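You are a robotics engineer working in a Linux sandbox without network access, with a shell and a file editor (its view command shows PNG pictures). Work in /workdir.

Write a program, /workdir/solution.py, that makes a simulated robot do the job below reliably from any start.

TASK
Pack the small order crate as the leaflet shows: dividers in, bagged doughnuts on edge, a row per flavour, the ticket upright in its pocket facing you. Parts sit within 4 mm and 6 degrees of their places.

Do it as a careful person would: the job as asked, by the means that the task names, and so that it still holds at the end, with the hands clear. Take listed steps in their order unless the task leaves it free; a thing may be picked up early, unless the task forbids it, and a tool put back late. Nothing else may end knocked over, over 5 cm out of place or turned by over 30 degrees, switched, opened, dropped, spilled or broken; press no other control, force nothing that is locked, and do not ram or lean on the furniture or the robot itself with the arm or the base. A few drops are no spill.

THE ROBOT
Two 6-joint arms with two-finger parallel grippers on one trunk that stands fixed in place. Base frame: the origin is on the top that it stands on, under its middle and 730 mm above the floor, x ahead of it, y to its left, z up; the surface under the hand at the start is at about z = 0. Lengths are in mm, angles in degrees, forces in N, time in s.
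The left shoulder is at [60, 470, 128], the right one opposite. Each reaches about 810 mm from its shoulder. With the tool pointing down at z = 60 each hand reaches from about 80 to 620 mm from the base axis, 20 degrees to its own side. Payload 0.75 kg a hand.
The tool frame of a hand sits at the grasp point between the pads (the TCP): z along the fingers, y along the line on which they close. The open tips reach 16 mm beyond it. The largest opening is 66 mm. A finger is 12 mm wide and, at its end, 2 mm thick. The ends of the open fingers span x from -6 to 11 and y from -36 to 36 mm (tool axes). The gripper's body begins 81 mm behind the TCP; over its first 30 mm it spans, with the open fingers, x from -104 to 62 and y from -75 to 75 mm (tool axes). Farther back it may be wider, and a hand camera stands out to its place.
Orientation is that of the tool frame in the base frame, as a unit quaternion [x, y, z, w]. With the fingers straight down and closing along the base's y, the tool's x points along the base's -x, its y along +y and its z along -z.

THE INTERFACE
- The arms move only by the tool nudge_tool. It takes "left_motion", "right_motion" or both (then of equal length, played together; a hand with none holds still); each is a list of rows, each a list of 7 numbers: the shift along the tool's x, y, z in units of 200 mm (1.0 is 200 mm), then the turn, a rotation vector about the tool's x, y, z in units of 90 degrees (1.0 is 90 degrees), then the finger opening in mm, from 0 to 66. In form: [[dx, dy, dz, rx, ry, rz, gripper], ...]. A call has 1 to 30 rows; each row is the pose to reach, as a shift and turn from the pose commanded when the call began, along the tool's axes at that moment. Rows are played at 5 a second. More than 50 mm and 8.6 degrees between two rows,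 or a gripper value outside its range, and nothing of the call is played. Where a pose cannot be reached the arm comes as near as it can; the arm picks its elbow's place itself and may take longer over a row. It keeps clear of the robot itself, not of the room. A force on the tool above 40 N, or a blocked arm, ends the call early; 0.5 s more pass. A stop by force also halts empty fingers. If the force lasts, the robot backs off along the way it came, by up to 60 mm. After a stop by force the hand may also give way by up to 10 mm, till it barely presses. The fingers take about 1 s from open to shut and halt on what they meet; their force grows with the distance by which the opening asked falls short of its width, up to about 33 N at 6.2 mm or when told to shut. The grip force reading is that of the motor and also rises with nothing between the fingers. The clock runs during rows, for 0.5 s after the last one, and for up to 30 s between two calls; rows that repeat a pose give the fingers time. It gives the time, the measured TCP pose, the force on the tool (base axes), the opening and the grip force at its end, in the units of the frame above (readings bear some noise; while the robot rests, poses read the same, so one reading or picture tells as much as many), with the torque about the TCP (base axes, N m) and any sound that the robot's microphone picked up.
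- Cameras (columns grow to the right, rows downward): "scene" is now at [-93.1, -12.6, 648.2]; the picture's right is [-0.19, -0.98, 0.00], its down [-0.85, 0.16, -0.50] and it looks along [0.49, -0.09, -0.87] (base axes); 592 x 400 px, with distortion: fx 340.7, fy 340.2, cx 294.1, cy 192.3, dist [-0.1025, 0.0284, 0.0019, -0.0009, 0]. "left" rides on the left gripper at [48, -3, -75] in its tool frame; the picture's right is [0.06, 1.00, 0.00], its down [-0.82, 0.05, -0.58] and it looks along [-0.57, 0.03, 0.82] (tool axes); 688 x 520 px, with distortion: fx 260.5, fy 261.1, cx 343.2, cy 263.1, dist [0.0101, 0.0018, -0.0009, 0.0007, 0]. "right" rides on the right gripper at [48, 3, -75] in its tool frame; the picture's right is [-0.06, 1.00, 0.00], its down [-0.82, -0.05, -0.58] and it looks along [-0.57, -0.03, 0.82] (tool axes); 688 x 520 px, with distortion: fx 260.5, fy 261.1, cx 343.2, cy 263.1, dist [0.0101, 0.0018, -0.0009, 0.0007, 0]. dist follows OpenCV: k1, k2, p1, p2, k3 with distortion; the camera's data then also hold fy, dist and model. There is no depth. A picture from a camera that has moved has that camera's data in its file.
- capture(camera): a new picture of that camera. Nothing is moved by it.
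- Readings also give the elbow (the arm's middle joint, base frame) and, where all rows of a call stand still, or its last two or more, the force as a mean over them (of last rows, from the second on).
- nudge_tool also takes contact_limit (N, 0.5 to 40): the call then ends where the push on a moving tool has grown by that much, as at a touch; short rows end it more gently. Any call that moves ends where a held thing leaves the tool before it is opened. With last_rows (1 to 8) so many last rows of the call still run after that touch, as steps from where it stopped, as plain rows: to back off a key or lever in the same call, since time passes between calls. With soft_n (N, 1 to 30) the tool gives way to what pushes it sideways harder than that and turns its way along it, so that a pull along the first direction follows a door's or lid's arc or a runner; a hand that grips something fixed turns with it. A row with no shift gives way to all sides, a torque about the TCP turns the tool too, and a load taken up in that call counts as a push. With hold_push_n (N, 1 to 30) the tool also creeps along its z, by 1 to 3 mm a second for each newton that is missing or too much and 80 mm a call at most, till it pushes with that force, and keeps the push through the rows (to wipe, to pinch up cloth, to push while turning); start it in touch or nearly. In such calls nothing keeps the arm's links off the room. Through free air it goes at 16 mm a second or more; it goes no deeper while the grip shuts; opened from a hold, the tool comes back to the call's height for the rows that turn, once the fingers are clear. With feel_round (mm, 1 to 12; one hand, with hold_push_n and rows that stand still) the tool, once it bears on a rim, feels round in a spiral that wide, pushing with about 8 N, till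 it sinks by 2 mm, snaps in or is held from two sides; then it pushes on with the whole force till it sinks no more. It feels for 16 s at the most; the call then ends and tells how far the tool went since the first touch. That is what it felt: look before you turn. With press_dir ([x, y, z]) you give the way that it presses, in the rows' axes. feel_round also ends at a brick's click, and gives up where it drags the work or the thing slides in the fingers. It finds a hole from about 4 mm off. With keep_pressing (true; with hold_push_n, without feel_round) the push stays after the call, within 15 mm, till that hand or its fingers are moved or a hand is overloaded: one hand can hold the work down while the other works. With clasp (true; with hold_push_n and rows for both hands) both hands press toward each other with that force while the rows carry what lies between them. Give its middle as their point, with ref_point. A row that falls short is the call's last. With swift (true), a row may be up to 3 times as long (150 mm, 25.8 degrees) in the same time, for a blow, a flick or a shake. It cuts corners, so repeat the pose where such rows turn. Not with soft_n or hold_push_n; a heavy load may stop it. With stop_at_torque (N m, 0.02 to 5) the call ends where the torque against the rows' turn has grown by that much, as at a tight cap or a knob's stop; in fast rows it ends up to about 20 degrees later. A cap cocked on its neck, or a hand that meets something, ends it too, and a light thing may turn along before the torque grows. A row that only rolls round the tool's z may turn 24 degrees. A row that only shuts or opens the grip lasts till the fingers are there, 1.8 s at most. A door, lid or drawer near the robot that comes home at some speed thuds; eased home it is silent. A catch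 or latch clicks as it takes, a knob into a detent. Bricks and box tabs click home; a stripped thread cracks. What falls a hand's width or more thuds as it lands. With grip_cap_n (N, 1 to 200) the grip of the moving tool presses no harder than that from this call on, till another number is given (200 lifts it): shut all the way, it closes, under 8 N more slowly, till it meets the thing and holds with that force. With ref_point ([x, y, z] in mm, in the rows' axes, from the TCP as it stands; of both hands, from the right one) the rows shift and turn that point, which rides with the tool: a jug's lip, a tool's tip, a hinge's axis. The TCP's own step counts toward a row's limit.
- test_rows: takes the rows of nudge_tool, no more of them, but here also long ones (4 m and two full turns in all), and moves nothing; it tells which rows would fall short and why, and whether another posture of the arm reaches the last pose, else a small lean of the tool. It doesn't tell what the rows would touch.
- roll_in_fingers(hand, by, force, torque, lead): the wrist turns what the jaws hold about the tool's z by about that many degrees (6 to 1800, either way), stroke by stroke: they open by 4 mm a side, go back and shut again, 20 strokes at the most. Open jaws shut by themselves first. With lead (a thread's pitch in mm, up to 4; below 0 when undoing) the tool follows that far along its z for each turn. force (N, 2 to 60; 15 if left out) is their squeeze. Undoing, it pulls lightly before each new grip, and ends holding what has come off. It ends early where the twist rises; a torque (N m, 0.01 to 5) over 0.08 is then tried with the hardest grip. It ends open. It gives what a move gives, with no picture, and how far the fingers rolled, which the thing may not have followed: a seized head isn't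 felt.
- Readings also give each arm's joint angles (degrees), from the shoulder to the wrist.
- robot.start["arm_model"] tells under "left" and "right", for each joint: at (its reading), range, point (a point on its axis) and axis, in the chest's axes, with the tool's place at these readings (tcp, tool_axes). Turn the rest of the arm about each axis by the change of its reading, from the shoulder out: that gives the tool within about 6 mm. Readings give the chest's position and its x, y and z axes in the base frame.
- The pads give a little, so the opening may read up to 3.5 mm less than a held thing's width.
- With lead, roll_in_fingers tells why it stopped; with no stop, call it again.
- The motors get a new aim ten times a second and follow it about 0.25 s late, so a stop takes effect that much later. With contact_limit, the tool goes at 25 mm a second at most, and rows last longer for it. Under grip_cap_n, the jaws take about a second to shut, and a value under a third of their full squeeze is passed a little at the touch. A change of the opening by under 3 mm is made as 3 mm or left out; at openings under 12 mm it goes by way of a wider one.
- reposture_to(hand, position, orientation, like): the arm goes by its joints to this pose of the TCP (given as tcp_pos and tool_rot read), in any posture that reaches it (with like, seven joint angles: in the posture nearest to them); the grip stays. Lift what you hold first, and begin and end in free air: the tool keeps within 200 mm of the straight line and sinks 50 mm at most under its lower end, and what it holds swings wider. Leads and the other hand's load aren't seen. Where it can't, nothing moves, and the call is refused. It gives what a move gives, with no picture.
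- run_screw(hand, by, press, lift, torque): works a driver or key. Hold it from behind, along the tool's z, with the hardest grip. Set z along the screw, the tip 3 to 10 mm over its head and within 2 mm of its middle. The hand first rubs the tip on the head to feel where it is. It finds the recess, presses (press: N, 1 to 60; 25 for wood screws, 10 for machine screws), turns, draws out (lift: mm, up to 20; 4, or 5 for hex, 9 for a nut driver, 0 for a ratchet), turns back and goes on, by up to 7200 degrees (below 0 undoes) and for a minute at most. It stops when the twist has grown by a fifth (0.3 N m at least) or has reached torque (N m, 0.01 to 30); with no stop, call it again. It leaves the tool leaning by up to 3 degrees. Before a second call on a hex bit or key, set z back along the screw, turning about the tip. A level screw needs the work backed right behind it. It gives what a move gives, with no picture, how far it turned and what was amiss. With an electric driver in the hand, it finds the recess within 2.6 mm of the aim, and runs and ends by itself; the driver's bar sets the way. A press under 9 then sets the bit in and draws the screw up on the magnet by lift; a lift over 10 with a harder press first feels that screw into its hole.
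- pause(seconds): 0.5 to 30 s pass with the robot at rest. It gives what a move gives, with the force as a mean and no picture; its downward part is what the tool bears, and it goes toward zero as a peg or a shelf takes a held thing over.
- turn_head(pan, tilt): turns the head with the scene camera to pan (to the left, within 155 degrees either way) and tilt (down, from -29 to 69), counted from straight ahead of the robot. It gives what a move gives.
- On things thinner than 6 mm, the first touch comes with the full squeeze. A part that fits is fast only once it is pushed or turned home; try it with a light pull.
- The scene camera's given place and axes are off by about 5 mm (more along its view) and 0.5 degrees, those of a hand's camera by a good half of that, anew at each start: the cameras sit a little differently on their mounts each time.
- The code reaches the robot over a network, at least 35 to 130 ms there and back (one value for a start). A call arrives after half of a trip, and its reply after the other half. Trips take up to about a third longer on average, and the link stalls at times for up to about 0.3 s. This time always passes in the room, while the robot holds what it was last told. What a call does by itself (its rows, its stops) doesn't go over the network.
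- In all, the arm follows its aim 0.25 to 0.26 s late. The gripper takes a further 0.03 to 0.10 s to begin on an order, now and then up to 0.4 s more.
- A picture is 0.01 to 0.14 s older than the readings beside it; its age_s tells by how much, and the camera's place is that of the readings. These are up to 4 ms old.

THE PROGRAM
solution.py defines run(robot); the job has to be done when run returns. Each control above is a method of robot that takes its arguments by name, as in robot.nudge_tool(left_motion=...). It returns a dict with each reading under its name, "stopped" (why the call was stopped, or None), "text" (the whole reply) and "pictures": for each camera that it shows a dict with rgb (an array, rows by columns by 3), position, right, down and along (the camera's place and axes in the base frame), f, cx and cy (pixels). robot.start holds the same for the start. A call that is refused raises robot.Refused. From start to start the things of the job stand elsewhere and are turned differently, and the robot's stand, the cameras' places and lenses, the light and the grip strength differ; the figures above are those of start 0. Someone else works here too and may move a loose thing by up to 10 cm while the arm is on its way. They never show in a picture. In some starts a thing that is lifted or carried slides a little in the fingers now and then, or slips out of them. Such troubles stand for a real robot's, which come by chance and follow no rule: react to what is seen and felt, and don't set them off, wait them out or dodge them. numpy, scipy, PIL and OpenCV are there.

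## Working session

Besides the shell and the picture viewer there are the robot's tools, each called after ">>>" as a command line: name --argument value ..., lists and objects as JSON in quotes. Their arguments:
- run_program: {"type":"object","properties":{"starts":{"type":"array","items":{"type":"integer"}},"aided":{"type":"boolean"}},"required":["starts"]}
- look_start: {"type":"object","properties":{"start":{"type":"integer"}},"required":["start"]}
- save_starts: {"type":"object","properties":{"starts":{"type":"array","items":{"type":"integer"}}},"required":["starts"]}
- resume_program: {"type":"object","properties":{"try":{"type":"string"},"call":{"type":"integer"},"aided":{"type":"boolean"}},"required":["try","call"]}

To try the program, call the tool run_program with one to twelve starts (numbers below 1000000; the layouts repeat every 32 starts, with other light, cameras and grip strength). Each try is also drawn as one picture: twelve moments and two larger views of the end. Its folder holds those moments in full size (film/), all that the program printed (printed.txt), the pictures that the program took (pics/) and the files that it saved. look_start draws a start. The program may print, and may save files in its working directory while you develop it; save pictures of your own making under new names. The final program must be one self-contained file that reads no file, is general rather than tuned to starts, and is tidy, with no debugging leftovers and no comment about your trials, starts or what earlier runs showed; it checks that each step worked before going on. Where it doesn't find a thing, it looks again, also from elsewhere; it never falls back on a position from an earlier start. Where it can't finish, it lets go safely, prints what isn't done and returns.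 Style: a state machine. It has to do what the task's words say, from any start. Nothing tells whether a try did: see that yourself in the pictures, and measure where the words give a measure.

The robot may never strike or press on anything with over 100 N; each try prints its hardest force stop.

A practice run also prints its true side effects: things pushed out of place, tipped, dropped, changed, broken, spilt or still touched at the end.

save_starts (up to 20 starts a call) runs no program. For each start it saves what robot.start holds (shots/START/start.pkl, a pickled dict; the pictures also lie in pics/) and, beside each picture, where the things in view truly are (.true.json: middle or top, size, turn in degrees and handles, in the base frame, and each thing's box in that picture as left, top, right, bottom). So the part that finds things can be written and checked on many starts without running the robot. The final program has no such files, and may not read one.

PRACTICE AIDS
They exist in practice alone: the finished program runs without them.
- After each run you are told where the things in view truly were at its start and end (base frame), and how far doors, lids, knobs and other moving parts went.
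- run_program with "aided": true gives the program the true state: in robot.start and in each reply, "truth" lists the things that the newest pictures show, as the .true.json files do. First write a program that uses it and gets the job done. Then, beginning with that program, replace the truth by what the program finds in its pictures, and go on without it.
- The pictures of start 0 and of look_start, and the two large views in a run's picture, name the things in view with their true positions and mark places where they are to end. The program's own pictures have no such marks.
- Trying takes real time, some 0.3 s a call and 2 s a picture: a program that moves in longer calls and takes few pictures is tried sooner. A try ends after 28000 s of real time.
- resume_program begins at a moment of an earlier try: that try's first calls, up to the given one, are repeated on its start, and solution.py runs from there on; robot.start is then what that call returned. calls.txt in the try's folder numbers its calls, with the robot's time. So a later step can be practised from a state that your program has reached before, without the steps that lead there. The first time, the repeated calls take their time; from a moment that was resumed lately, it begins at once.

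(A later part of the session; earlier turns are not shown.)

```bash
cd /workdir && wc -l parts/* && cat parts_v11/p8_job.py
```

```text
   102 parts/p1_geometry.py
   110 parts/p2_kinematics.py
   249 parts/p3_vision.py
   163 parts/p4_shapes.py
   249 parts/p5_search.py
   590 parts/p6_plan.py
   191 parts/p7_arm.py
   814 parts/p8_job.py
  2468 total
# ---------------------------------------------------------------------------- the job

TUCKED = np.array([-10.0, 90, 0, 100])
HEAD_TURNS = (((0, 60), (42, 58), (-42, 58)), ((15, 50), (70, 62), (-70, 62), (-15, 68)))
DITHER = ((0, 0), (0, 1.2), (0, -1.2), (1.2, 0), (-1.2, 0), (0, 2.4), (0, -2.4))
PATIENCE = 14       # troubles in a row before the job is given up
FAINT = 0.12        # a held part that shows less well is not where it is thought to be
MOST_PLANS = 100
MOST_SEATINGS = 4   # of one place
SLANTS = {"divider": (0, 3, -3), "ticket": (0, 4, -4, 8, -8, 12, -12)}
PLAY = (4, 6, 7)    # how far a part may have slid in the fingers: along, down and round
CARD_PLAY = {"divider": (6, 1.5, 2), "ticket": (2, 2, 0.4)}    # in fingers that have just shut


class Job:
    """The states of the job. Each is a method that returns the name of the next."""

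    def __init__(self, robot):
        self.robot = robot
        self.balances = {camera: Balance() for camera in ("scene", *SIDES)}
        first = {side: View(side, robot.start["pictures"][side], self.balances[side]) for side in SIDES}
        self.calibration = Calibration({side: inv(reading_of(robot.start, side)) @ first[side].stated for side in SIDES})
        self.arms = {side: Arm(robot, side, self.calibration) for side in SIDES}
        self.views, self.clutter, self.calibrated, self.disturbed = [], None, False, False
        self.crate, self.crate_astray = Part(KINDS["crate"], None), False
        self.parts, self.trays, self.holders = [], [], {}
        self.suspects, self.cleared, self.traces = [], [], []
        self.packed, self.askew, self.seatings, self.failures = [], set(), Counter(), []
        self.plan, self.grip, self.held_shape, self.seat = NO_PLAN, None, None, None
        self.plans = self.troubles = self.misses = 0

    # ------------------------------------------------------------------ what is known

    @property
    def arm(self):
        return self.arms[self.plan.side]

    @property
    def load(self):
        return NO_LOAD if self.grip is None else load_of(self.plan.part.kind, self.grip)

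    def things(self, without=None):
        """The kind and the pose of the crate and of each part, loose or packed."""
        loose = [(part.kind, part.pose) for part in [self.crate] + self.parts if part is not without and part.pose is not None]
        return loose + [(place.kind, self.crate.pose @ place.pose) for place in self.packed]

    def doughnuts(self):
        return [pose for kind, pose in self.things() if kind.name in FLAVOURS]

    def bodies(self, without=None):
        pieces = [(piece, pose) for kind, pose in self.things(without) for piece in kind.pieces]
        return pieces + [(TRAY, tray) for tray in self.trays] + list(self.holders.values())

    def planner(self, without=None):
        if without is None and self.grip is not None:
            without = self.plan.part
        return Planner(self.calibration, Room(self.clutter, self.bodies(without)), self.failures)

    def open_places(self):
        """The empty places of the first step of the leaflet that has any."""
        steps = ([place for place in step if place not in self.packed] for step in STEPS)
        return next((places for places in steps if places), [])

    def wanted(self, name):
        return sum(place.kind.name == name for place in PLACES if place not in self.packed)

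    def lacking(self, name):
        """How many more parts of a kind are wanted than are known."""
        return self.wanted(name) - sum(part.kind.name == name for part in self.parts)

    def missing(self):
        return [name for name in FLAVOURS if self.lacking(name) > 0]

    def over_crate(self, pose):
        return covers(box(125, 107, 0, 73), self.crate.pose, pose)

    def strays(self):
        """What is loose in the crate: the topmost first, and what leans before what it leans on."""
        parts = [part for part in self.parts if self.over_crate(part.pose) and self.wanted(part.kind.name)]
        return sorted(parts, key=lambda part: -part.pose[2, 3] - 20 * part.fallen)

    def free_places(self, part):
        """The empty places for a part; a doughnut keeps away from where another is loose."""
        others = [other for other in self.strays() if other is not part and part.kind.name in FLAVOURS]
        return [place for place in places_of(part.kind) if place not in self.packed
                and all(gap(other.pose, self.crate.pose @ place.pose) > 45 + 70 * other.fallen for other in others)]

    def holding(self):
        kind = self.plan.part.kind
        return kind.width / 2 - 0.7 < self.arm.width < kind.width + (6 if self.plan.hold.square else 25)

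    def may_retry(self):
        """Whether to try the place again with the same grip; each miss pushes a doughnut up in the fingers."""
        return self.misses < (3 if self.plan.part.kind.name in FLAVOURS else len(DITHER))

    def distrust_hold(self, cost):
        self.failures.append((self.plan.side, self.plan.part.pose @ self.plan.hold.tool, cost))

    def lose_track(self, *poses):
        """Forgets the doughnut of the plan, which is to be sought about these poses."""
        self.parts.remove(self.plan.part)
        self.traces = [pose[:3, 3] for pose in poses]
        self.suspects, self.cleared = self.traces[:], []
        self.disturbed |= any(gap(pose, self.crate.pose) < 170 for pose in poses)

    def unpack(self, place, pose):
        self.packed.remove(place)
        self.parts.append(Part(place.kind, pose))

    # ------------------------------------------------------------------ seeing

    def look(self, camera):
        view = View(camera, self.robot.capture(camera=camera)["pictures"][camera], self.balances[camera])
        if self.grip is not None and camera == self.plan.side and self.plan.part.kind.name in FLAVOURS:
            bag = view.pixels(apply(inv(self.grip @ self.calibration.mount(camera)), 1.15 * BUN))
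            view.maps["hand"] = np.maximum(view["robot"], filled(view.rgb.shape[:2], bag))
        return self.calibration.correct(view)

    def see_fingers(self, view, opening):
        """Learns from the fingers how the camera sits on the hand."""
        expected = self.calibration.expect(lambda: inv(self.calibration.mount(view.camera)), spread(0.1, 0.1, 0.1, 0.02, 0.02, 0.02))
        found = fit(view, finger_shape(opening), *expected[:2])
        note(self, "fingers", view, found)
        if found.share > 0.4:
            self.calibration.learn(expected, found)

    def see_crate(self, view, least, rounds=3):
        """Learns from the crate; gives its pose as this view has it, or None if it does not show."""
        def model():
            return inv(self.calibration.camera(view)) @ self.calibration.crate()

        lever = carry(inv(model()))
        expected = self.calibration.expect(model, lever @ Calibration.UNMODELLED @ lever.T)
        dividers = [place.pose for place in STEPS[0] if place in self.packed and place is not self.plan.place]
        found = fit(view, divided(crate_shape, dividers), *expected[:2], divided(crate_outline, dividers), rounds)
        note(self, "crate", view, found, expected[0])
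        if found.share < least:
            return None
        self.calibration.learn(expected, found)
        self.crate.pose = self.calibration.crate()
        return self.calibration.correct(view).pose @ found.pose

    def follow_crate(self, view, least=0.38):
        """The pose of the crate, which may have been nudged, in a view of a hand."""
        for sigma, sigma_yaw, rounds, share in ((1.5, 0.6, 3, 0.55), (8, 4, 9, least)):
            self.calibration.loosen_crate(sigma, sigma_yaw)
            crate = self.see_crate(view, share, rounds)
            if crate is not None:
                return crate
        raise Trouble("the crate is not where it was")

    def follow_part(self, part, sigma, sigma_yaw, must_show=True):
        """Corrects, with the working hand's camera, the pose of a loose part."""
        view = self.look(self.plan.side)
        if part is self.crate:
            self.follow_crate(view, 0.33)
            return
        if part.fallen:
            hide_behind(view, self.bodies(part), part.pose[:3, 3])
        look, along = part.kind.loose_look, 4 if part.kind.name == "divider" else 1
        if self.over_crate(part.pose):
            look, along = part.kind.packed_look, 0.5 if part.kind.name == "divider" else 1
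        found = recognise(view, look, part.pose, on_table(sigma, sigma_yaw, along=along), 3)
        note(self, "part", view, found, part.pose)
        if found.score > (0.15 if part.fallen else 0.22):
            part.pose = found.pose
        elif must_show:
            raise Trouble(f"the {part.kind.name} is not where it was")

    def follow_grip(self, view, play=PLAY):
        """Corrects how the part sits in the fingers; tells how well it shows."""
        kind, mount = self.plan.part.kind, self.calibration.mount(view.camera)
        if not self.holding():
            raise Trouble(f"the {kind.name} has left the fingers")
        guess, pinch = inv(self.grip @ mount), self.grip @ frame(PINCH)

        def fitted(swung, along, down, swing):
            doubt = carry(pinch) @ spread(along, 0.2, down, 0.3, swing, 0.3) @ carry(pinch).T
            found = fit(view, self.held_shape, guess @ pinch @ turn(1, swung) @ inv(pinch), doubt, rounds=3)
            return found._replace(score=found.score - (swung / swing) ** 2 / 2)

        still = fitted(0, 0.7, 0.7, 0.4)
        slid = max((fitted(swung, *play) for swung in ((0,) if still.share > 0.2 else (0, -20, 20))), key=lambda f: f.score)
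        moved_by = norm(apply(inv(guess) @ slid.pose, kind.body) - kind.body, axis=1).mean()
        best = slid if slid.score > still.score + 5 else still
        found = best if moved_by > 1.7 + kind.width / 40 else still
        note(self, "held", view, found, guess, still, slid)
        if found.share > 0.2:
            self.grip = inv(mount @ found.pose)
        return best.share

    def see_swing(self, seat):
        """Holds the ticket over the doughnuts, where the head sees how it has swung; tells whether it did.

        The hand's camera has the ticket edge-on and cannot tell a swing from a shift.
        """
        arm = self.arm
        self.go_to(arm.side, self.above(self.crate.pose @ shift(y=-120) @ seat @ self.grip, 65))
        self.robot.turn_head(pan=float(np.arctan2(arm.tool[1, 3], arm.tool[0, 3]) / RAD), tilt=55)
        view = self.look("scene")
        guess, pinch = arm.tool @ inv(self.grip), self.grip @ frame(PINCH)
        doubt = carry(pinch) @ spread(4, 1, 6, 0.5, 5, 0.5) @ carry(pinch).T
        fits = [locate(view, ticket_shape, guess @ pinch @ turn(1, swung) @ inv(pinch), doubt, rounds=1) for swung in range(-30, 31, 10)]
        found = max(fits, key=lambda f: f.score)
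        note(self, "shown", view, found, guess, arm.tool)
        swung = between(guess @ pinch, found.pose @ pinch)[4]
        if found.share > 0.5 and abs(swung) > 2.5:
            self.grip = pinch @ turn(1, -swung) @ inv(pinch) @ self.grip
        return found.share > 0.5

    def has_entered(self, depth):
        """Whether both ends of the held part are that deep in their place; one may have caught on the rim and swung."""
        place, kind = self.plan.place, self.plan.part.kind
        shows = self.follow_grip(self.look(self.plan.side)) > FAINT
        feet = apply(place.pose @ inv(self.seat) @ self.arm.tool @ inv(self.grip), kind.body[kind.body[:, 2] < 0])[:, 2]
        note(self, "feet", None, feet[::2] - place.mouth)
        return shows and feet.max() < place.mouth - depth and (kind.name in FLAVOURS or np.ptp(feet) < kind.body[-1, 0] / 5)

    def verify(self, views, places):
        """Counts a part as loose again if it does not sit in its place, going by the view that shows it best."""
        crates, empty = [self.follow_crate(view) for view in views], []
        for place in places:
            seats = [crate @ place.pose for crate in crates]
            fits = [recognise(view, place.kind.packed_look, seat, on_table(3, 4), 3) for view, seat in zip(views, seats)]
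            best = np.argmax([found.score for found in fits])
            miss, raised = inv(seats[best]) @ fits[best].pose, None
            if len(views) > 1:
                sights = [(view, inv(view.pose) @ seat) for view, seat in zip(views, seats)]
                raised = on_rim(sights) if place.kind.name == "divider" else None
                miss = misfit(sights, place.kind, miss) if raised is None else raised
                note(self, "misfit", None, change_of(miss))
            note(self, "check", views[best], fits[best], seats[best], place)
            if fits[best].score < 0.08 and raised is None:
                empty.append(place)
            elif not off_seat(place.kind, change_of(miss)):
                self.askew.discard(place)
            elif self.seatings[place] < MOST_SEATINGS:
                self.unpack(place, seats[best] @ miss)
            else:
                self.askew.add(place)
        if empty:
            self.packed = [place for place in self.packed if place not in empty]
            self.traces, self.cleared, self.disturbed = [(self.crate.pose @ place.pose)[:3, 3] for place in empty], [], True
            raise Trouble(f"{empty[0].name} is not in its place")

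    def look_around(self, thoroughly):
        """Takes new views of the table: with the head, and if need be with the hands too."""
        self.views = []
        for pan, tilt in HEAD_TURNS[0] + HEAD_TURNS[1] * thoroughly:
            self.robot.turn_head(pan=pan, tilt=tilt)
            self.views.append(self.look("scene"))
        if self.clutter is None:
            self.clutter = clutter_of(self.views, [])
        for side, waist, roll in product(SIDES * thoroughly, (0, 45, 90), (0, 160)):
            joints = np.r_[waist * -np.sign(SHOULDERS[side][1]), TUCKED, roll]
            if self.grip is None and self.planner().strain(side, joints) < 3:
                self.go(side, joints)
                self.views.append(self.look(side))

    def spot_crate(self):
        """Finds the crate anew in the views."""
        before = self.crate.pose
        for view in self.views:
            pose = find_crate(view, before if self.calibrated else None)
            if pose is not None:
                flipped = before is not None and abs(wrap(yaw_of(pose) - yaw_of(before))) > 90
                self.calibration.set_crate(pose @ turn(2, 180 * flipped), 12, 1.5)
                if self.see_crate(view, 0.25) is not None:
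                    return
        raise Trouble("the crate is not in sight")

    def spot(self, count, apart, avoid, finder, *arguments):
        """The poses, `apart` from each other and from those to `avoid`, of what a finder finds in the views.
< truncated lines 283-495 >
...art, crate) for part in parts if part.fallen)
        standing_parts = [part for part in parts if not part.fallen]
        if plan.cost > 4 * RELAY_COST and standing_parts:
            move = self.planner().next_move(standing_parts, places, crate)
            if move.cost > 6 * RELAY_COST and kind.name in FLAVOURS:
                move = cheapest([move, *(self.planner(part).freeing(part) for part in standing_parts)])
            return move if move.cost < max(plan.cost, HOPELESS) else plan
        return plan

    def choose_in_crate(self, part):
        """Deals with a part that is loose in the crate; doughnuts that hem a fallen one in are taken out first."""
        def hems_in(pose):
            return (abs((pose - part.pose)[:3, 3] @ crate[:3, :3]) < (35, 85, 45)).all()

        crate, planner, places = self.crate.pose, self.planner(part), self.free_places(part)
        if not part.fallen:
            return planner.next_move([part], places, crate) if places else planner.clearing(part, crate)
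        plans = [planner.righting(part, crate)]
        if plans[0].cost > 5 * RELAY_COST:
            for place in self.packed[:]:
                if place.kind.name in FLAVOURS and hems_in(crate @ place.pose):
                    self.unpack(place, crate @ place.pose)
            plans += [self.planner(other).clearing(other, crate) for other in self.parts if not other.fallen and hems_in(other.pose)]
        return cheapest(plans)

    def choose_for_held(self):
        """Packs what is in the hand if it can; else a doughnut goes to a stop, and anything else back to where it stood."""
        planner, held = self.planner(), self.plan._replace(cost=0, hold=self.plan.hold._replace(tool=self.grip, held=self.grip))
        plan = cheapest(planner.packing([held], place, self.crate.pose) for place in self.free_places(held.part))
        if plan.cost < HOPELESS and held.hold.square and self.may_retry():
            self.plan = plan._replace(hold=self.plan.hold)
            return "align"
        if self.plan.place or held.part is self.crate:
            self.distrust_hold(4)
            self.plan = self.plan._replace(goal=held.part.pose, place=None)
        if held.part.kind.name in FLAVOURS:
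            stop = planner.relay([held], places_of(held.part.kind)[0], self.crate.pose)
            self.plan = self.plan._replace(goal=stop.goal if stop.cost < HOPELESS else self.plan.goal)
        return "set_down"

    def examine(self):
        """Looks closely, from three sides, where a missing doughnut is suspected."""
        near = np.r_[self.suspects.pop(0)[:2], 50]
        self.cleared.append(near)
        side = min(SIDES, key=lambda side: abs(norm((near - SHOULDERS[side])[:2]) - 340))
        self.arms[side].opening = 66
        views = [self.view_of(side, near, 170, tilt, lean, (0, 30, -30)[self.troubles % 3]) for tilt, lean in ((25, 15), (0, -15), (-25, 15))]
        fits = {flavour: find_fallen(views, flavour, near, self.doughnuts()) for flavour in self.missing()}
        flavour = max(fits, key=lambda name: fits[name].score)
        note(self, "examine", None, (views, flavour, near, self.doughnuts(), fits[flavour]))
        if fits[flavour].score > 0.2:
            self.parts.append(Part(KINDS[flavour], settled(fits[flavour].pose)))
        return "choose"

    def approach(self):
        """Looks at the part from above; plans anew if it is not as it was thought to be."""
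        part, hold = self.plan.part, self.plan.hold
        before = part.pose
        self.arm.opening = part.kind.opening
        high = self.calibration.joints(self.plan.side, self.above(part.pose @ hold.tool @ shift(z=-50), rise_of(part.kind, part.pose) - 40))
        if self.planner().cut_off(self.plan.side, high):
            self.distrust_hold(HOPELESS)
            return "choose"
        self.go(self.plan.side, high)
        self.follow_part(part, 7, 10)
        if gap(before, part.pose) > 15 or norm(between(before, part.pose)[3:]) > 12:
            return "choose"
        if not self.arm.allows([shift(z=height) @ part.pose @ hold.tool for height in (50, 25, -2)]):
            self.distrust_hold(HOPELESS)
            return "choose"
        return hold.state

    def grasp(self):
        part, hold, arm = self.plan.part, self.plan.hold, self.arm
        planner = self.planner(part)
        tips = apply(part.pose @ hold.tool, [(PINCH[0], side * (part.kind.opening / 2 + 6), -4) for side in (-1, 1)])
        if planner.room.clearance(np.c_[tips, (6, 6)]) < 6:
            arm.opening = min(part.kind.opening, part.kind.width + 8)
        raised = shift(z=planner.hurdle(part, hold))
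        arm.glide(raised @ way_in(part, hold)[0], 12)
        self.follow_part(part, 2, 3, must_show=not part.fallen)
        arm.settle(raised @ way_in(part, hold)[1])
        if not arm.lower(part.pose @ hold.tool, 3):
            raise Trouble(f"the fingers landed on the {part.kind.name}")
        arm.rest()
        arm.grip(0, part.kind.force)
        note(self, "grasp", None, arm.width)
        if not self.holding():
            raise Trouble(f"the fingers missed the {part.kind.name}")
        self.grip = hold.tool @ moved(between(part.pose @ hold.tool, arm.tool) * ([1, 0, 1, 0, 1, 0] if hold.square else 1))
        self.held_shape = part.kind.held_shape
        if part.kind.name in FLAVOURS and hold.square:
            view = self.look(arm.side)
            note(self, "reference", view, None, inv(self.grip @ self.calibration.mount(arm.side)))
            self.held_shape = tailored(view, self.held_shape, inv(self.grip @ self.calibration.mount(arm.side)))
        elif part.kind.name in CARD_PLAY and self.follow_grip(self.look(arm.side), CARD_PLAY[part.kind.name]) < 0.3:
            self.grip = None
            raise Trouble(f"the {part.kind.name} does not sit in the fingers as it should")
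        self.withdraw(rise_of(part.kind, part.pose))
        return "align" if self.plan.place else "set_down"

    def scoop(self):
        """Tips a flat doughnut up: one finger presses on its far half and goes on, till the other has it from below."""
        part, hold, arm = self.plan.part, self.plan.hold, self.arm
        arm.opening = OPENINGS[hold.state]
        arm.glide(shift(z=35) @ part.pose @ hold.tool, 12)
        self.follow_part(part, 2, 3, must_show=False)
        self.distrust_hold(1)
        start = part.pose @ hold.tool
        arm.settle(start)
        arm.stroke(stroke_of(part, hold), 4, 4)
        note(self, "stroke", None, change_of(inv(start) @ arm.tool))
        lifted = shift(z=25) @ arm.tool
        for _ in range(2):
            with suppress(Stopped):    # the doughnut may turn in the fingers, which feels like losing it
                arm.grip(0, 6)
                note(self, "scoop", None, arm.width)
                arm.glide(lifted, 3, free=False)
        if self.holding():
            self.grip = scooped(hold, arm.width)
        else:
            arm.grip(66)
            self.lose_track(part.pose)
        self.withdraw(rise_of(part.kind, part.pose) - 25)
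        return "choose"

    def drag(self):
        """Slides a doughnut along with the fingertips."""
        part, hold, arm = self.plan.part, self.plan.hold, self.arm
        arm.opening = OPENINGS[hold.state]
        arm.glide(shift(z=35) @ part.pose @ hold.tool, 12)
        self.distrust_hold(2)
        arm.settle(part.pose @ hold.tool)
        arm.stroke((self.plan.goal - part.pose)[:3, 3], 5)
        arm.rest()
        self.withdraw(rise_of(part.kind, part.pose))
        self.lose_track(self.plan.goal)
        return "choose"

    def set_down(self):
        part, goal, arm = self.plan.part, self.plan.goal, self.arm
        self.go_to(arm.side, self.above(goal @ self.grip, rise_of(part.kind, goal)))
        if not self.holding():
            raise Trouble(f"the {part.kind.name} has left the fingers")
        if self.plan.hold.state == "scoop":
            self.grip = scooped(self.plan.hold, arm.width)
        elif part is not self.crate and self.plan.hold.square:
            self.follow_grip(self.look(arm.side))
        note(self, "carried", None, None)
        if part.kind.name in CARD_PLAY:
            self.find_slot(goal)
        else:
            arm.glide(shift(z=25) @ goal @ self.grip, 10)
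            arm.lower(shift(z=-1) @ goal @ self.grip, 4)
        arm.rest()
        righted, part.pose = part.fallen, levelled(arm.tool @ inv(self.grip), goal)
        arm.grip(66 if righted else part.kind.opening)
        self.grip = None
        self.withdraw(rise_of(part.kind, goal), unit(Z - righted * arm.tool[:3, 2]))
        if righted:
            self.lose_track(part.pose)
        if part is self.crate:
            self.crate_astray = goal[2, 3] > 0
            self.calibration.set_crate(part.pose, 5, 3)
            self.follow_crate(self.view_crate(arm.side))
        return "choose"

    def align(self):
        """Brings the part over its place, and sees how the two lie to each other; a card may have to go in aslant."""
        place, arm, kind = self.plan.place, self.arm, self.plan.part.kind
        seat = min((place.pose @ side for side in kind.turns), key=lambda pose: abs(between(self.plan.goal, self.crate.pose @ pose)[5]))
        play = (*PLAY[:2], 1.5) if kind.name == "ticket" and self.see_swing(seat) else PLAY
        tools = [shift(z=rise_of(kind, seat)) @ self.crate.pose @ step @ seat @ self.grip for step in (place.aside, SAME)]
        easy = [tool for tool in tools if self.planner().strain_at(arm.side, tool, self.load) < 5]
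        self.go_to(arm.side, easy[0] if easy else self.above(tools[1], 0))
        view = self.look(arm.side)
        seat = self.follow_crate(view) @ seat
        if self.follow_grip(view, play) > FAINT or not self.misses:
            for slant in SLANTS.get(kind.name, (0,)):
                self.seat = seat @ aslant(kind, slant)
                if arm.allows([shift(z=height) @ self.seat @ self.grip for height in (50, 25, -2)]):
                    note(self, "slant", None, slant)
                    return "insert"
            self.distrust_hold(HOPELESS)
        self.misses = len(DITHER)
        return "choose"

    def insert(self):
        place, arm, kind = self.plan.place, self.arm, self.plan.part.kind
        depth = place.mouth - place.pose[2, 3] - kind.body[:, 2].min()
        seat = self.seat @ shift(*DITHER[self.misses])

        def tool(height):
            return shift(z=height) @ seat @ self.grip

        self.hover(shift(z=depth + 7) @ seat)
        entered = arm.lower(tool(depth - 12), 5) and self.has_entered(5)
        note(self, "entered", None, entered)
        seated = entered and (arm.lower(tool(0), 1.5) or arm.tool[2, 3] - tool(0)[2, 3] < 4)
        note(self, "seated", None, seated)
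        arm.rest()
        if entered and not seated and kind.name in CARD_PLAY:    # wedged askew, it drops in once it is let go
            seated = self.has_entered(depth / 4)
        if not self.holding():
            raise Trouble(f"the {kind.name} has left the fingers")
        if not seated:
            self.disturbed |= kind.name in FLAVOURS
            arm.glide(tool(depth + 20), 5, free=False)
            self.misses += 1
            return "align" if self.may_retry() else "choose"
        return "release"

    def release(self):
        """Lets go; the part counts as packed unless the check says otherwise."""
        self.arm.grip(max(self.plan.part.kind.width + 6, 14))
        self.parts.remove(self.plan.part)
        self.packed.append(self.plan.place)
        self.seatings[self.plan.place] += 1
        self.grip = None
        self.withdraw(75)
        return "check"

    def check(self):
        """Looks at what has just been packed; at a divider also from one side, to see that it is level."""
        side, place = self.plan.side, self.plan.place
        views = [self.look(side)]
        if place.kind.name == "divider":
            views.append(self.view_of(side, (self.crate.pose @ place.pose)[:3, 3], 190, 0, 10, 0))
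        self.verify(views, [place])
        self.troubles = 0
        return "choose"

    def inspect(self):
        """Looks over all that is packed: at the end, and when something may have hit it."""
        side = self.nearest_first()[0]
        self.arms[side].opening, self.disturbed = 66, False
        self.verify([self.view_crate(side, tilt, roll) for tilt, roll in ((10, 35), (-10, -35))], self.packed[:])
        return "choose" if self.open_places() else "finish"

    def recover(self):
        """Frees the working hand from whatever it is among. A card that is lost over its place may have dropped into it."""
        if self.plan.side:
            arm, part, place = self.arm, self.plan.part, self.plan.place
            arm.rest()
            arm.pause(6)    # a light grip is slow to shut on nothing
            traces = [part.pose]
            if self.grip is None:
                self.distrust_hold(4)
            elif not self.holding():
                if place and part.kind.name in CARD_PLAY and gap(arm.tool @ inv(self.grip), self.crate.pose @ place.pose) < 10:
                    return "release"
                self.grip, traces = None, [arm.tool, part.pose]
            elif not place:
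                self.failures.append((arm.side, self.plan.goal @ self.grip, 4))
            if self.grip is None and part in self.parts and part.kind.name in FLAVOURS:
                self.lose_track(*traces)
            if self.grip is None and arm.opening == 0:
                arm.grip(part.kind.opening)
            self.crate_astray = part is self.crate and self.grip is None
            if arm.tool[2, 3] < 150:
                self.withdraw(max(170 - arm.tool[2, 3], 40))
            if self.grip is None:
                self.plan = NO_PLAN
        if self.troubles > PATIENCE:
            return "give_up"
        return "choose" if self.plan.part is self.crate else "survey"

    def give_up(self):
        """Puts back what is in the hand."""
        if self.grip is not None:
            if self.plan.place:
                self.plan = self.plan._replace(goal=self.plan.part.pose, place=None)
            self.set_down()
        return "finish"

    def finish(self):
        if self.clutter is not None:
            self.go(SIDES[0], HOME)
        return "report"

    def report(self):
        missing = [place.name for place in PLACES if place not in self.packed or place in self.askew]
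        print(f"Not done: {', '.join(missing)}." if missing else "The crate is packed.")


def run(robot):
    job, state = Job(robot), "start"
    while state:
        try:
            state = getattr(job, state)()
        except (Trouble, robot.Refused) as trouble:
            note(job, "TROUBLE", None, f"{state}: {trouble}")
            print(f"Trouble in the state {state}: {trouble}.")
            job.troubles += 1
            state = "recover" if job.troubles <= PATIENCE + 3 else "report"
```

```bash
cd /workdir && cat x_resume.py; echo ------; for r in 072 073 074; do echo == $r; grep -n -E "pry|TROUBLE|grasp " runs/${r}_start401/notes.txt | cut -c1-170 | head -14; tail -n 3 runs/${r}_start401/printed.txt | cut -c1-200; done
```

```text
# ---- resume with the first places packed; ends when the strawberry row is done
_init, _choose = Job.__init__, Job.choose
def init(self, robot):
    robot.start = dict(robot.pause(seconds=0.5), pictures={c: robot.capture(camera=c)['pictures'][c] for c in SIDES})
    _init(self, robot); self.packed, self.disturbed = PLACES[:4], True
def choose(self):
    if all(p in self.packed for p in PLACES[:5]) and not self.disturbed or getattr(self, "total", 0) >= LIMIT: return "report"
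    if self.strays() and self.grip is None:
        pickle.dump((self.clutter, self.trays, {k: v[1] for k, v in self.holders.items()}, self.crate.pose, [(p.kind.name, p.pose) for p in self.parts], self.calibration.state), open("world%d.pkl" % self.robot.n, "wb"))
    return _choose(self)
Job.__init__, Job.choose, LIMIT = init, choose, 6
------
== 072
36:[32] TROUBLE inspect: the middle strawberry doughnut is not in its place
51:[46] plan strawberry [168.4  34.7] right lean 0 True grasp rest 1 cost 0.6 [ 490. -340.] true-err [ 0.3 -0.6 -2.5 -4.8] tilt 15
56:[60] grasp 40.9
66:[88] TROUBLE scoop: the left arm was stopped (stopped: stopped in row 5 (left hand): the held thing left the tool; the commanded pose is now the measured one)
89:[127] TROUBLE set_down: the left arm was stopped (stopped: stopped in row 24 (left hand): the held thing left the tool; the commanded pose is now the measured one)
119:[223] TROUBLE scoop: the right arm was stopped (stopped: stopped in row 6 (right hand): the held thing left the tool; the commanded pose is now the measured one)
Not done: the near strawberry doughnut, the middle strawberry doughnut, the far strawberry doughnut, the near chocolate doughnut, the middle chocolate doughnut, the far chocolate doughnut, the near pi
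0.9/0 0.9/0 222.2/90 261.9/90 307.1/90 226.7/58 173.2/58 122.8/58 145.0/9 189.4/9 239.2/9 421.6/1
cpu 195
== 073
36:[31] TROUBLE inspect: the middle strawberry doughnut is not in its place
51:[45] plan strawberry [174.6  41.2] right lean 0 True grasp rest 1 cost 0.6 [ 490. -340.] true-err [ 2.  -3.3 -1.7 -4.7] tilt 30
54:[52] TROUBLE grasp: the strawberry is not where it was
69:[71] plan strawberry [175.3  39.3] left lean 0 True grasp rest 1 cost 0.6 [490. 470.] true-err [ 3.8 -2.5  1.7 -0.5] tilt 30
75:[84] grasp 32.5
77:[86] TROUBLE grasp: the left arm was stopped (stopped: stopped in row 4 (left hand): the held thing left the tool; the commanded pose is now the measured one)
92:[146] plan strawberry [181.4  37.9] left lean -15 False grasp rest 1 cost 9.3 [430. 440.] true-err [ 2.3 -3.5  0.5 -0.3] tilt 38
95:[159] grasp 47.9
96:[163] TROUBLE set_down: the strawberry has left the fingers
111:[220] TROUBLE choose: no arm can make the next move
126:[265] TROUBLE choose: no arm can make the next move
141:[311] TROUBLE choose: no arm can make the next move
156:[357] TROUBLE choose: no arm can make the next move
171:[403] TROUBLE choose: no arm can make the next move
Not done: the near strawberry doughnut, the middle strawberry doughnut, the far strawberry doughnut, the near chocolate doughnut, the middle chocolate doughnut, the far chocolate doughnut, the near pi
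2.1/0 1.1/0 7.6/38 6.4/45 63.3/45 211.1/51 156.7/51 105.1/51 139.0/74 186.3/74 237.9/74 433.3/8
cpu 412
== 074
36:[31] TROUBLE inspect: the middle strawberry doughnut is not in its place
51:[45] plan strawberry [175.3  40.2] right lean 0 False pry rest 1 cost 0.6 [ 490. -340.] true-err [ 2.9 -2.6 -1.7 -6.9] tilt 30
54:[58] pry (1.2, np.float64(67.13819777833018))
58:[64] TROUBLE pry: the strawberry has not stood up
73:[84] plan strawberry [182.1  39.3] right lean 1 False pry rest 1 cost 0.6 [ 490. -340.] true-err [ 3.8 -2.7  0.3 -1.3] tilt 38
76:[96] pry (1.2, np.float64(64.46892352338477))
80:[102] TROUBLE pry: the strawberry has not stood up
95:[162] plan strawberry [189.8  42. ] left lean 0 False pry rest 1 cost 0.5 [430. 440.] true-err [-1.5 14.2 -1.1 -2.2] tilt 38
101:[177] pry (1.2, np.float64(64.12239042710205))
105:[183] TROUBLE pry: the strawberry has not stood up
120:[242] TROUBLE choose: no arm can make the next move
135:[287] TROUBLE choose: no arm can make the next move
Not done: the near strawberry doughnut, the middle strawberry doughnut, the far strawberry doughnut, the near chocolate doughnut, the middle chocolate doughnut, the far chocolate doughnut, the near pi
1.1/0 0.9/0 5.8/38 5.9/44 62.8/44 206.5/50 152.3/50 101.2/50 144.7/73 191.3/73 242.5/73 434.4/9
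cpu 298
```

```bash
cd /workdir && sed -n 1,260p parts/p6_plan.py
```

```text
# ---------------------------------------------------------------------------- the room

TALLEST, LOW = 280, 10


def cells_of(points):
    return np.clip(np.round((points[..., :2] - GRID[0, 0, :2]) / CELL).astype(int), 0, np.array(GRID.shape[:2]) - 1)


def footprint(body, pose):
    return filled(GRID.shape[:2], cells_of(apply(pose, body))[:, ::-1])


def column(x, y, radius, height):
    """A body and its pose."""
    ring = radius * np.array([(np.cos(angle), np.sin(angle), 0) for angle in np.arange(0, 360, 30) * RAD])
    return np.r_[ring, ring + Z * height], shift(x, y)


ROBOT_FEET = [column(0, 0, 58, 15), column(0, 0, 30, 700),
              *(column(x, y, *size) for x, y, _ in SHOULDERS.values() for size in ((115, 25), (80, 175)))]


def clutter_of(views, bodies):
    """How high anything but these bodies can stand on each cell, going by its outline in the views.

    Only cells that were seen bare get 0. Wide things are taken to lean back, as leaflets do, and
    walls to stand just beyond the table, except behind the robot.
    """
    heights = np.full(GRID.shape[:2], TALLEST)
    for view in views:
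        known = view["table"] > 0.5
        if view.camera == "scene":
            known |= grown(grown(view["robot"], -9), 9) > 0
            for corners in (apply(inv(view.pose) @ pose, body) for body, pose in bodies + ROBOT_FEET):
                if corners[:, 2].min() > 30:
                    known |= grown(filled(known.shape, view.pixels(corners)), 5) > 0
        view.maps["known"] = grown(known, -2).astype(np.float32)
        for height in range(0, TALLEST, LOW):
            unsure = heights > height
            clear = view.sample("known" if height else "table", view.project(GRID[unsure] + Z * height)) > 0.5
            heights[unsure] = np.where(clear, height, heights[unsure])
    rows, columns = np.nonzero(grown(grown(heights == 0, -3), 3))
    table, room = np.zeros((2, *heights.shape), bool)
    table[rows.min() + 3:rows.max() - 2, columns.min() + 3:columns.max() - 2] = True
    room[:rows.max() + 5, max(columns.min() - 4, 0):columns.max() + 5] = True
    taken = grown(grown((heights > LOW) & table, -1), 1) > 0
    rank = np.arange(len(heights))[:, None]
    depth = (rank - np.maximum.accumulate(rank * ~taken, 0)) * CELL
    limit = np.where(grown(grown(taken, -10), 14), 30 + 1.5 * depth, 130) * taken
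    bridged = cv2.morphologyEx(np.minimum(heights, np.maximum(limit, LOW)).astype(np.float32), cv2.MORPH_CLOSE, np.ones((1, 55)))
    return np.where(room, bridged * grown(grown(heights > 0, -1), 1), 1000)


def thinned(clutter, views, bodies):
    """The clutter without what these views rule out; the walls stay."""
    return np.where(clutter > TALLEST, clutter, np.minimum(clutter, clutter_of(views, bodies)))


class Room:
    """Tells how far balls, given as rows of x, y, z and radius, are from everything that stands about."""

    def __init__(self, clutter, bodies):
        heights = clutter.copy()
        for body, pose in bodies + ROBOT_FEET:
            heights = np.maximum(heights, footprint(body, pose) * apply(pose, body)[:, 2].max())
        self.heights = np.ceil(heights / LOW) * LOW
        self.levels = np.unique(self.heights)
        self.distances = np.stack([signed_distance(self.heights >= level) for level in self.levels], -1)
        bare = GRID[self.heights == 0][:, :2]
        self.table = bare.min(0), bare.max(0)

    def inland(self, points):
        """How far points are from the table's edge."""
        return np.minimum(points[..., :2] - self.table[0], self.table[1] - points[..., :2]).min(-1)

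    def clearance(self, balls):
        aside, above = self.distances[tuple(cells_of(balls).T)], balls[:, 2:3] - self.levels
        return (off_edge(aside, above).min(1) - balls[:, 3]).min()


def off_edge(aside, above):
    """The distance from a block, given how far a point is beside it and above it."""
    return np.where((aside > 0) & (above > 0), np.hypot(aside, above), np.maximum(aside, above))


def signed_distance(mask):
    outside, inside = (cv2.distanceTransform(part.astype(np.uint8), cv2.DIST_L2, 5) for part in (~mask, mask))
    return np.clip(np.where(mask, 0.5 - inside, outside - 0.5), -400, 400) * CELL


def finger_balls(opening):
    return np.array([(PINCH[0], side * (opening / 2 + radius), z, radius) for side in (-1, 1) for z, radius in ((13, 2), (0, 4.5), (-15, 8), (-30, 11))])


GRIPPER_BALLS = np.array([*((x, y, -98, 19) for x in (-13, 16) for y in (-56, -20, 20, 56)),
                          (-85, 0, -102, 22), (-50, 0, -115, 22), (45, 0, -92, 18),
                          *((0, side * y, z, radius) for side in (-1, 1) for y, z, radius in ((48, -68, 16), (40, -42, 11))),
                          (0, 0, -145, 36), (0, 0, -200, 38)], float)
UPPER_ARM_BALLS = np.array([(0, 0, 150, 32), (0, -38, 300, 38), (0, 38, 300, 38)], float)


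def balls_at(pose, balls):
    return np.c_[apply(pose, balls[:, :3]), balls[:, 3]]


def balls_of(side, joints, load):
    """The arm as balls; `load` holds more of them, in the tool's axes."""
    shoulder, elbow, wrist, tool = links(side, joints)
    forearm = np.c_[np.linspace(elbow[:3, 3], wrist[:3, 3], 6)[:-1], np.full(5, 32)]
    return np.r_[balls_at(shoulder, UPPER_ARM_BALLS), forearm, balls_at(tool, np.r_[GRIPPER_BALLS, load])]


def off_upper_arm(side, joints, load):
    """How far a load is from the arm that carries it, with room for it to swing."""
    shoulder, *_, tool = links(side, joints)
    balls = balls_at(inv(shoulder) @ tool, load)
    return (off_edge(norm(balls[:, :2], axis=1) - 70, balls[:, 2] - 340) - balls[:, 3]).min()


def off_foot(side, balls):
    """How far balls are from the space round an arm's foot into which the robot lets no part of the gripper."""
    return (off_edge(norm(balls[:, :2] - SHOULDERS[side][:2], axis=1) - 115, balls[:, 2] - 80) - balls[:, 3]).min()


# ---------------------------------------------------------------------------- the job's parts and their places

PINCH = np.array([5.0, 0, 13])      # where the pads press, in the tool's axes
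TIPS = np.array([7.6, 0, 16.5])     # between the ends of the fingers
FACE = turn(0, -90) @ shift(z=DOUGHNUT[-1, 1])
SCOOP_ROLL = 20
SAME, HALF_TURN = np.eye(4), turn(2, 180)
CARRYING_HEIGHT = 103.0             # of a carried part's foot
DROOP = {"crate": 30, "divider": 40}    # how far the long parts may swing down in the fingers
SLACK = 3.0                         # how far a packed part may seem to be from its place
POCKET_FAR = -90                    # the crate's yaw when its pocket is on the far side
OPENINGS = {"scoop": 66, "drag": 20}
NO_LOAD = np.zeros((0, 4))
ON_RIM = [shift(5 * end, 0, 33) @ turn(1, -23 * end) for end in (-1, 1)]    # a divider in its seat, with one end on the crate's rim

# A hold is a pose of the tool in a part's axes; a `square` one is exact enough for packing. `state` is the state that
# takes it, `held` the tool's pose once it has, and `rest` the way in which the part then stands when it is put down.
Hold = namedtuple("Hold", "tool square cost state held rest")
Kind = namedtuple("Kind", "name body pieces loose_look packed_look held_shape holds turns width opening force")


class Place:
    """Where a part belongs, in the crate's axes, the height at which it enters, and how far aside it shows best."""

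    def __init__(self, name, kind, pose, mouth, aside=SAME):
        self.name, self.kind, self.pose, self.mouth, self.aside = name, kind, pose, mouth, aside


def holds_at(pinch, leans, tilts=(0,), turns=(SAME, HALF_TURN), spins=(SAME,)):
    holds = []
    for side, spin, tilt, lean in product(turns, spins, tilts, leans):
        tool = side @ shift(*pinch) @ spin @ turn(0, tilt) @ turn(1, -lean) @ DOWN @ frame(-PINCH)
        holds.append(Hold(tool, tilt == 0, (lean / 35) ** 2 * (1 if lean > 0 else 2) + (tilt / 15) ** 2, "grasp", tool, SAME))
    return holds


def fallen_holds():
    """Holds on a doughnut that lies anyhow; each quarter turn that it still lacks when put down adds to the cost.

    The fingers cannot span one that lies flat or nearly so. It is scooped, best across its narrow
    edges: one fingertip starts over its far half, the other low in front of it.
    """
    holds = []
    for angle in (0, 90, -90, 180):
        ways = holds_at((0, 0, 14), range(-45, 46, 15), (0, -12, 12))
        for tipped, side, spin in product((0, 15, 30), (SAME, HALF_TURN), (SAME, HALF_TURN)):
            tips = side @ FACE @ shift(0, 14 - tipped / 8, 7) @ turn(0, SCOOP_ROLL + tipped) @ shift(y=-33) @ DOWN @ spin
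            ways.append(Hold(tips @ frame(-TIPS), False, 3 + 6 * (abs(angle) == 90), "scoop", side @ DOWN @ spin @ shift(x=-TIPS[0]), SAME))
        rest = turn(1, angle)
        holds += [Hold(rest.T @ way.tool, False, way.cost + abs(angle) / 15, way.state, rest.T @ way.held, rest) for way in ways]
    return holds


def drag_holds():
    """The fingertips over a face of a doughnut, or over an edge, from which it is likely to topple."""
    sides = [(side @ FACE, 3) for side in (SAME, HALF_TURN)] + [(turn(1, angle) @ shift(z=DOUGHNUT[-1, 2]), 18) for angle in (0, 90, -90, 180)]
    holds = []
    for (side, cost), spin, lean in product(sides, range(0, 360, 45), (0, 20, 35, 48)):
        tool = side @ shift(z=7) @ turn(2, spin) @ turn(1, -lean) @ DOWN @ frame(-TIPS)
        holds.append(Hold(tool, False, cost + lean / 25, "drag", tool, SAME))
    return holds


def way_in(part, hold):
    """The two poses through which the open fingers come to a hold, down along the part's faces."""
    is_crate, tool = part.kind.name == "crate", part.pose @ hold.tool
    up = part.pose[:3, 2] if is_crate else unit(Z - part.pose[2, 1] * part.pose[:3, 1])
    return frame(25 * up) @ tool @ shift(z=-25), frame((30 + 10 * is_crate) * up) @ tool


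def wall_at(crate, pose):
    """The end of its lane, -1 or 1, on whose wall a doughnut leans; else 0."""
    local = inv(crate) @ pose
    x, y, z = local[:3, 3]
    if abs(x) > CRATE[0] or abs(y) > CRATE[1] or z > 50 or abs(local[1, 1]) < np.cos(48 * RAD):
        return 0
    upper_half = y + 20 * unit(Z - local[2, 1] * local[:3, 1])[1]
    return np.sign(y) * (abs(upper_half) > 62)


def stood_up(crate, pose):
    """A doughnut that leans on an end wall, tipped back about its foot, with room for a finger at the wall."""
    local = inv(crate) @ pose
    normal, level = local[:3, 1], unit(local[:3, 1] * (1, 1, 0))
    tipping = Rotation.from_rotvec(np.arcsin(normal[2]) * np.cross(Z, level)).as_matrix()
    x, y, z = local[:3, 3] + DOUGHNUT[-1, 2] * normal[2] * level
    return crate @ frame((x, np.clip(y, -57, 57), z), tipping @ local[:3, :3])


def along_wall(tool, opening, end, height):
    """A tool in the crate's axes, with its tips at this height and the slanting back of a finger on the rim at that end."""
    _, y, z = apply(tool, TIPS)
    finger = 2 + 0.42 * max(CRATE[2] - height, 0)
    return shift(0, end * (CRATE[1] - WALL - finger - opening / 2) - y, height - z) @ tool


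def far_side(hold):
    """Which way along the tool's y a scoop goes."""
    return -np.sign(hold.tool[1, 1] * hold.tool[1, 2])


def stroke_of(part, hold):
    """The way that a scoop goes; a doughnut that is already tipped needs less of it."""
    tipped = np.arcsin(abs(hold.tool[1, 1])) / RAD - SCOOP_ROLL
    return (32 - tipped / 2) * far_side(hold) * unit((part.pose @ hold.tool)[:3, 1] * (1, 1, 0))


def scooped(hold, width):
    """The tool's pose in a scooped doughnut, which is the more askew the wider the fingers stay."""
    askew = np.interp(width, (41, 55, 58, 64), (0, 35, 35, 47)) * far_side(hold)
    return hold.held @ turn(0, askew) @ shift(z=12 * (abs(askew) < 8))


DOUGHNUT_HOLDS = holds_at((0, 0, 18), (0, 10, 20, 30, -12, -24), (0, -10, 10, -20, 20))
FALLEN_HOLDS, DRAG_HOLDS = fallen_holds(), drag_holds()
CRATE_HOLDS = [*holds_at((0, -95, 45), (0, 15, -15), turns=(SAME,), spins=(SAME, HALF_TURN)),
               *(hold._replace(cost=hold.cost + 3) for hold in holds_at((123.5, 0, 45), (0, 15, -15), spins=(turn(2, 90), turn(2, -90))))]
KINDS = {kind.name: kind for kind in (
    Kind("crate", box(125, 100, 0, 73), CRATE_PIECES, None, None, None, CRATE_HOLDS, (SAME,), 3, 22, 200),
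    Kind("divider", DIVIDER, [DIVIDER], LOOKS["divider"], LOOKS["divider"], held_card_shape(DIVIDER, "blue"),
         holds_at((-47, 0, 16), (0, 10, 20, 30)), (SAME, HALF_TURN), 4, 22, 200),
    Kind("ticket", TICKET, [TICKET], LOOKS["ticket in block"], LOOKS["ticket"], held_card_shape(TICKET, "paper"),
         holds_at((-8, 0, 12), range(0, 60, 5)), (SAME,), 2, 22, 200),
    *(Kind(name, DOUGHNUT, DOUGHNUT_PIECES, LOOKS[name], LOOKS[name], LOOKS[name].shape,
           DOUGHNUT_HOLDS, (SAME, HALF_TURN), 41, 56, 4) for name in FLAVOURS))}

# The leaflet's steps in order, each with its places in the crate's axes.
STEPS = [[Place(f"the {name} divider", KINDS["divider"], standing(x, 0, 41.3, 90), 69, shift(x=x / 2))
          for name, x in (("left", -SLOT_X), ("right", SLOT_X))],
         *([Place(f"the {name} {flavour} doughnut", KINDS[flavour], standing(x, y, 39.3, 0), 79)
            for name, y in (("near", -57), ("middle", 0), ("far", 57))] for flavour, x in zip(FLAVOURS, (-83, 0, 83))),
         [Place("the ticket", KINDS["ticket"], standing(0, 99, 79, 0), 73, shift(y=16))]]
PLACES = [place for step in STEPS for place in step]
```

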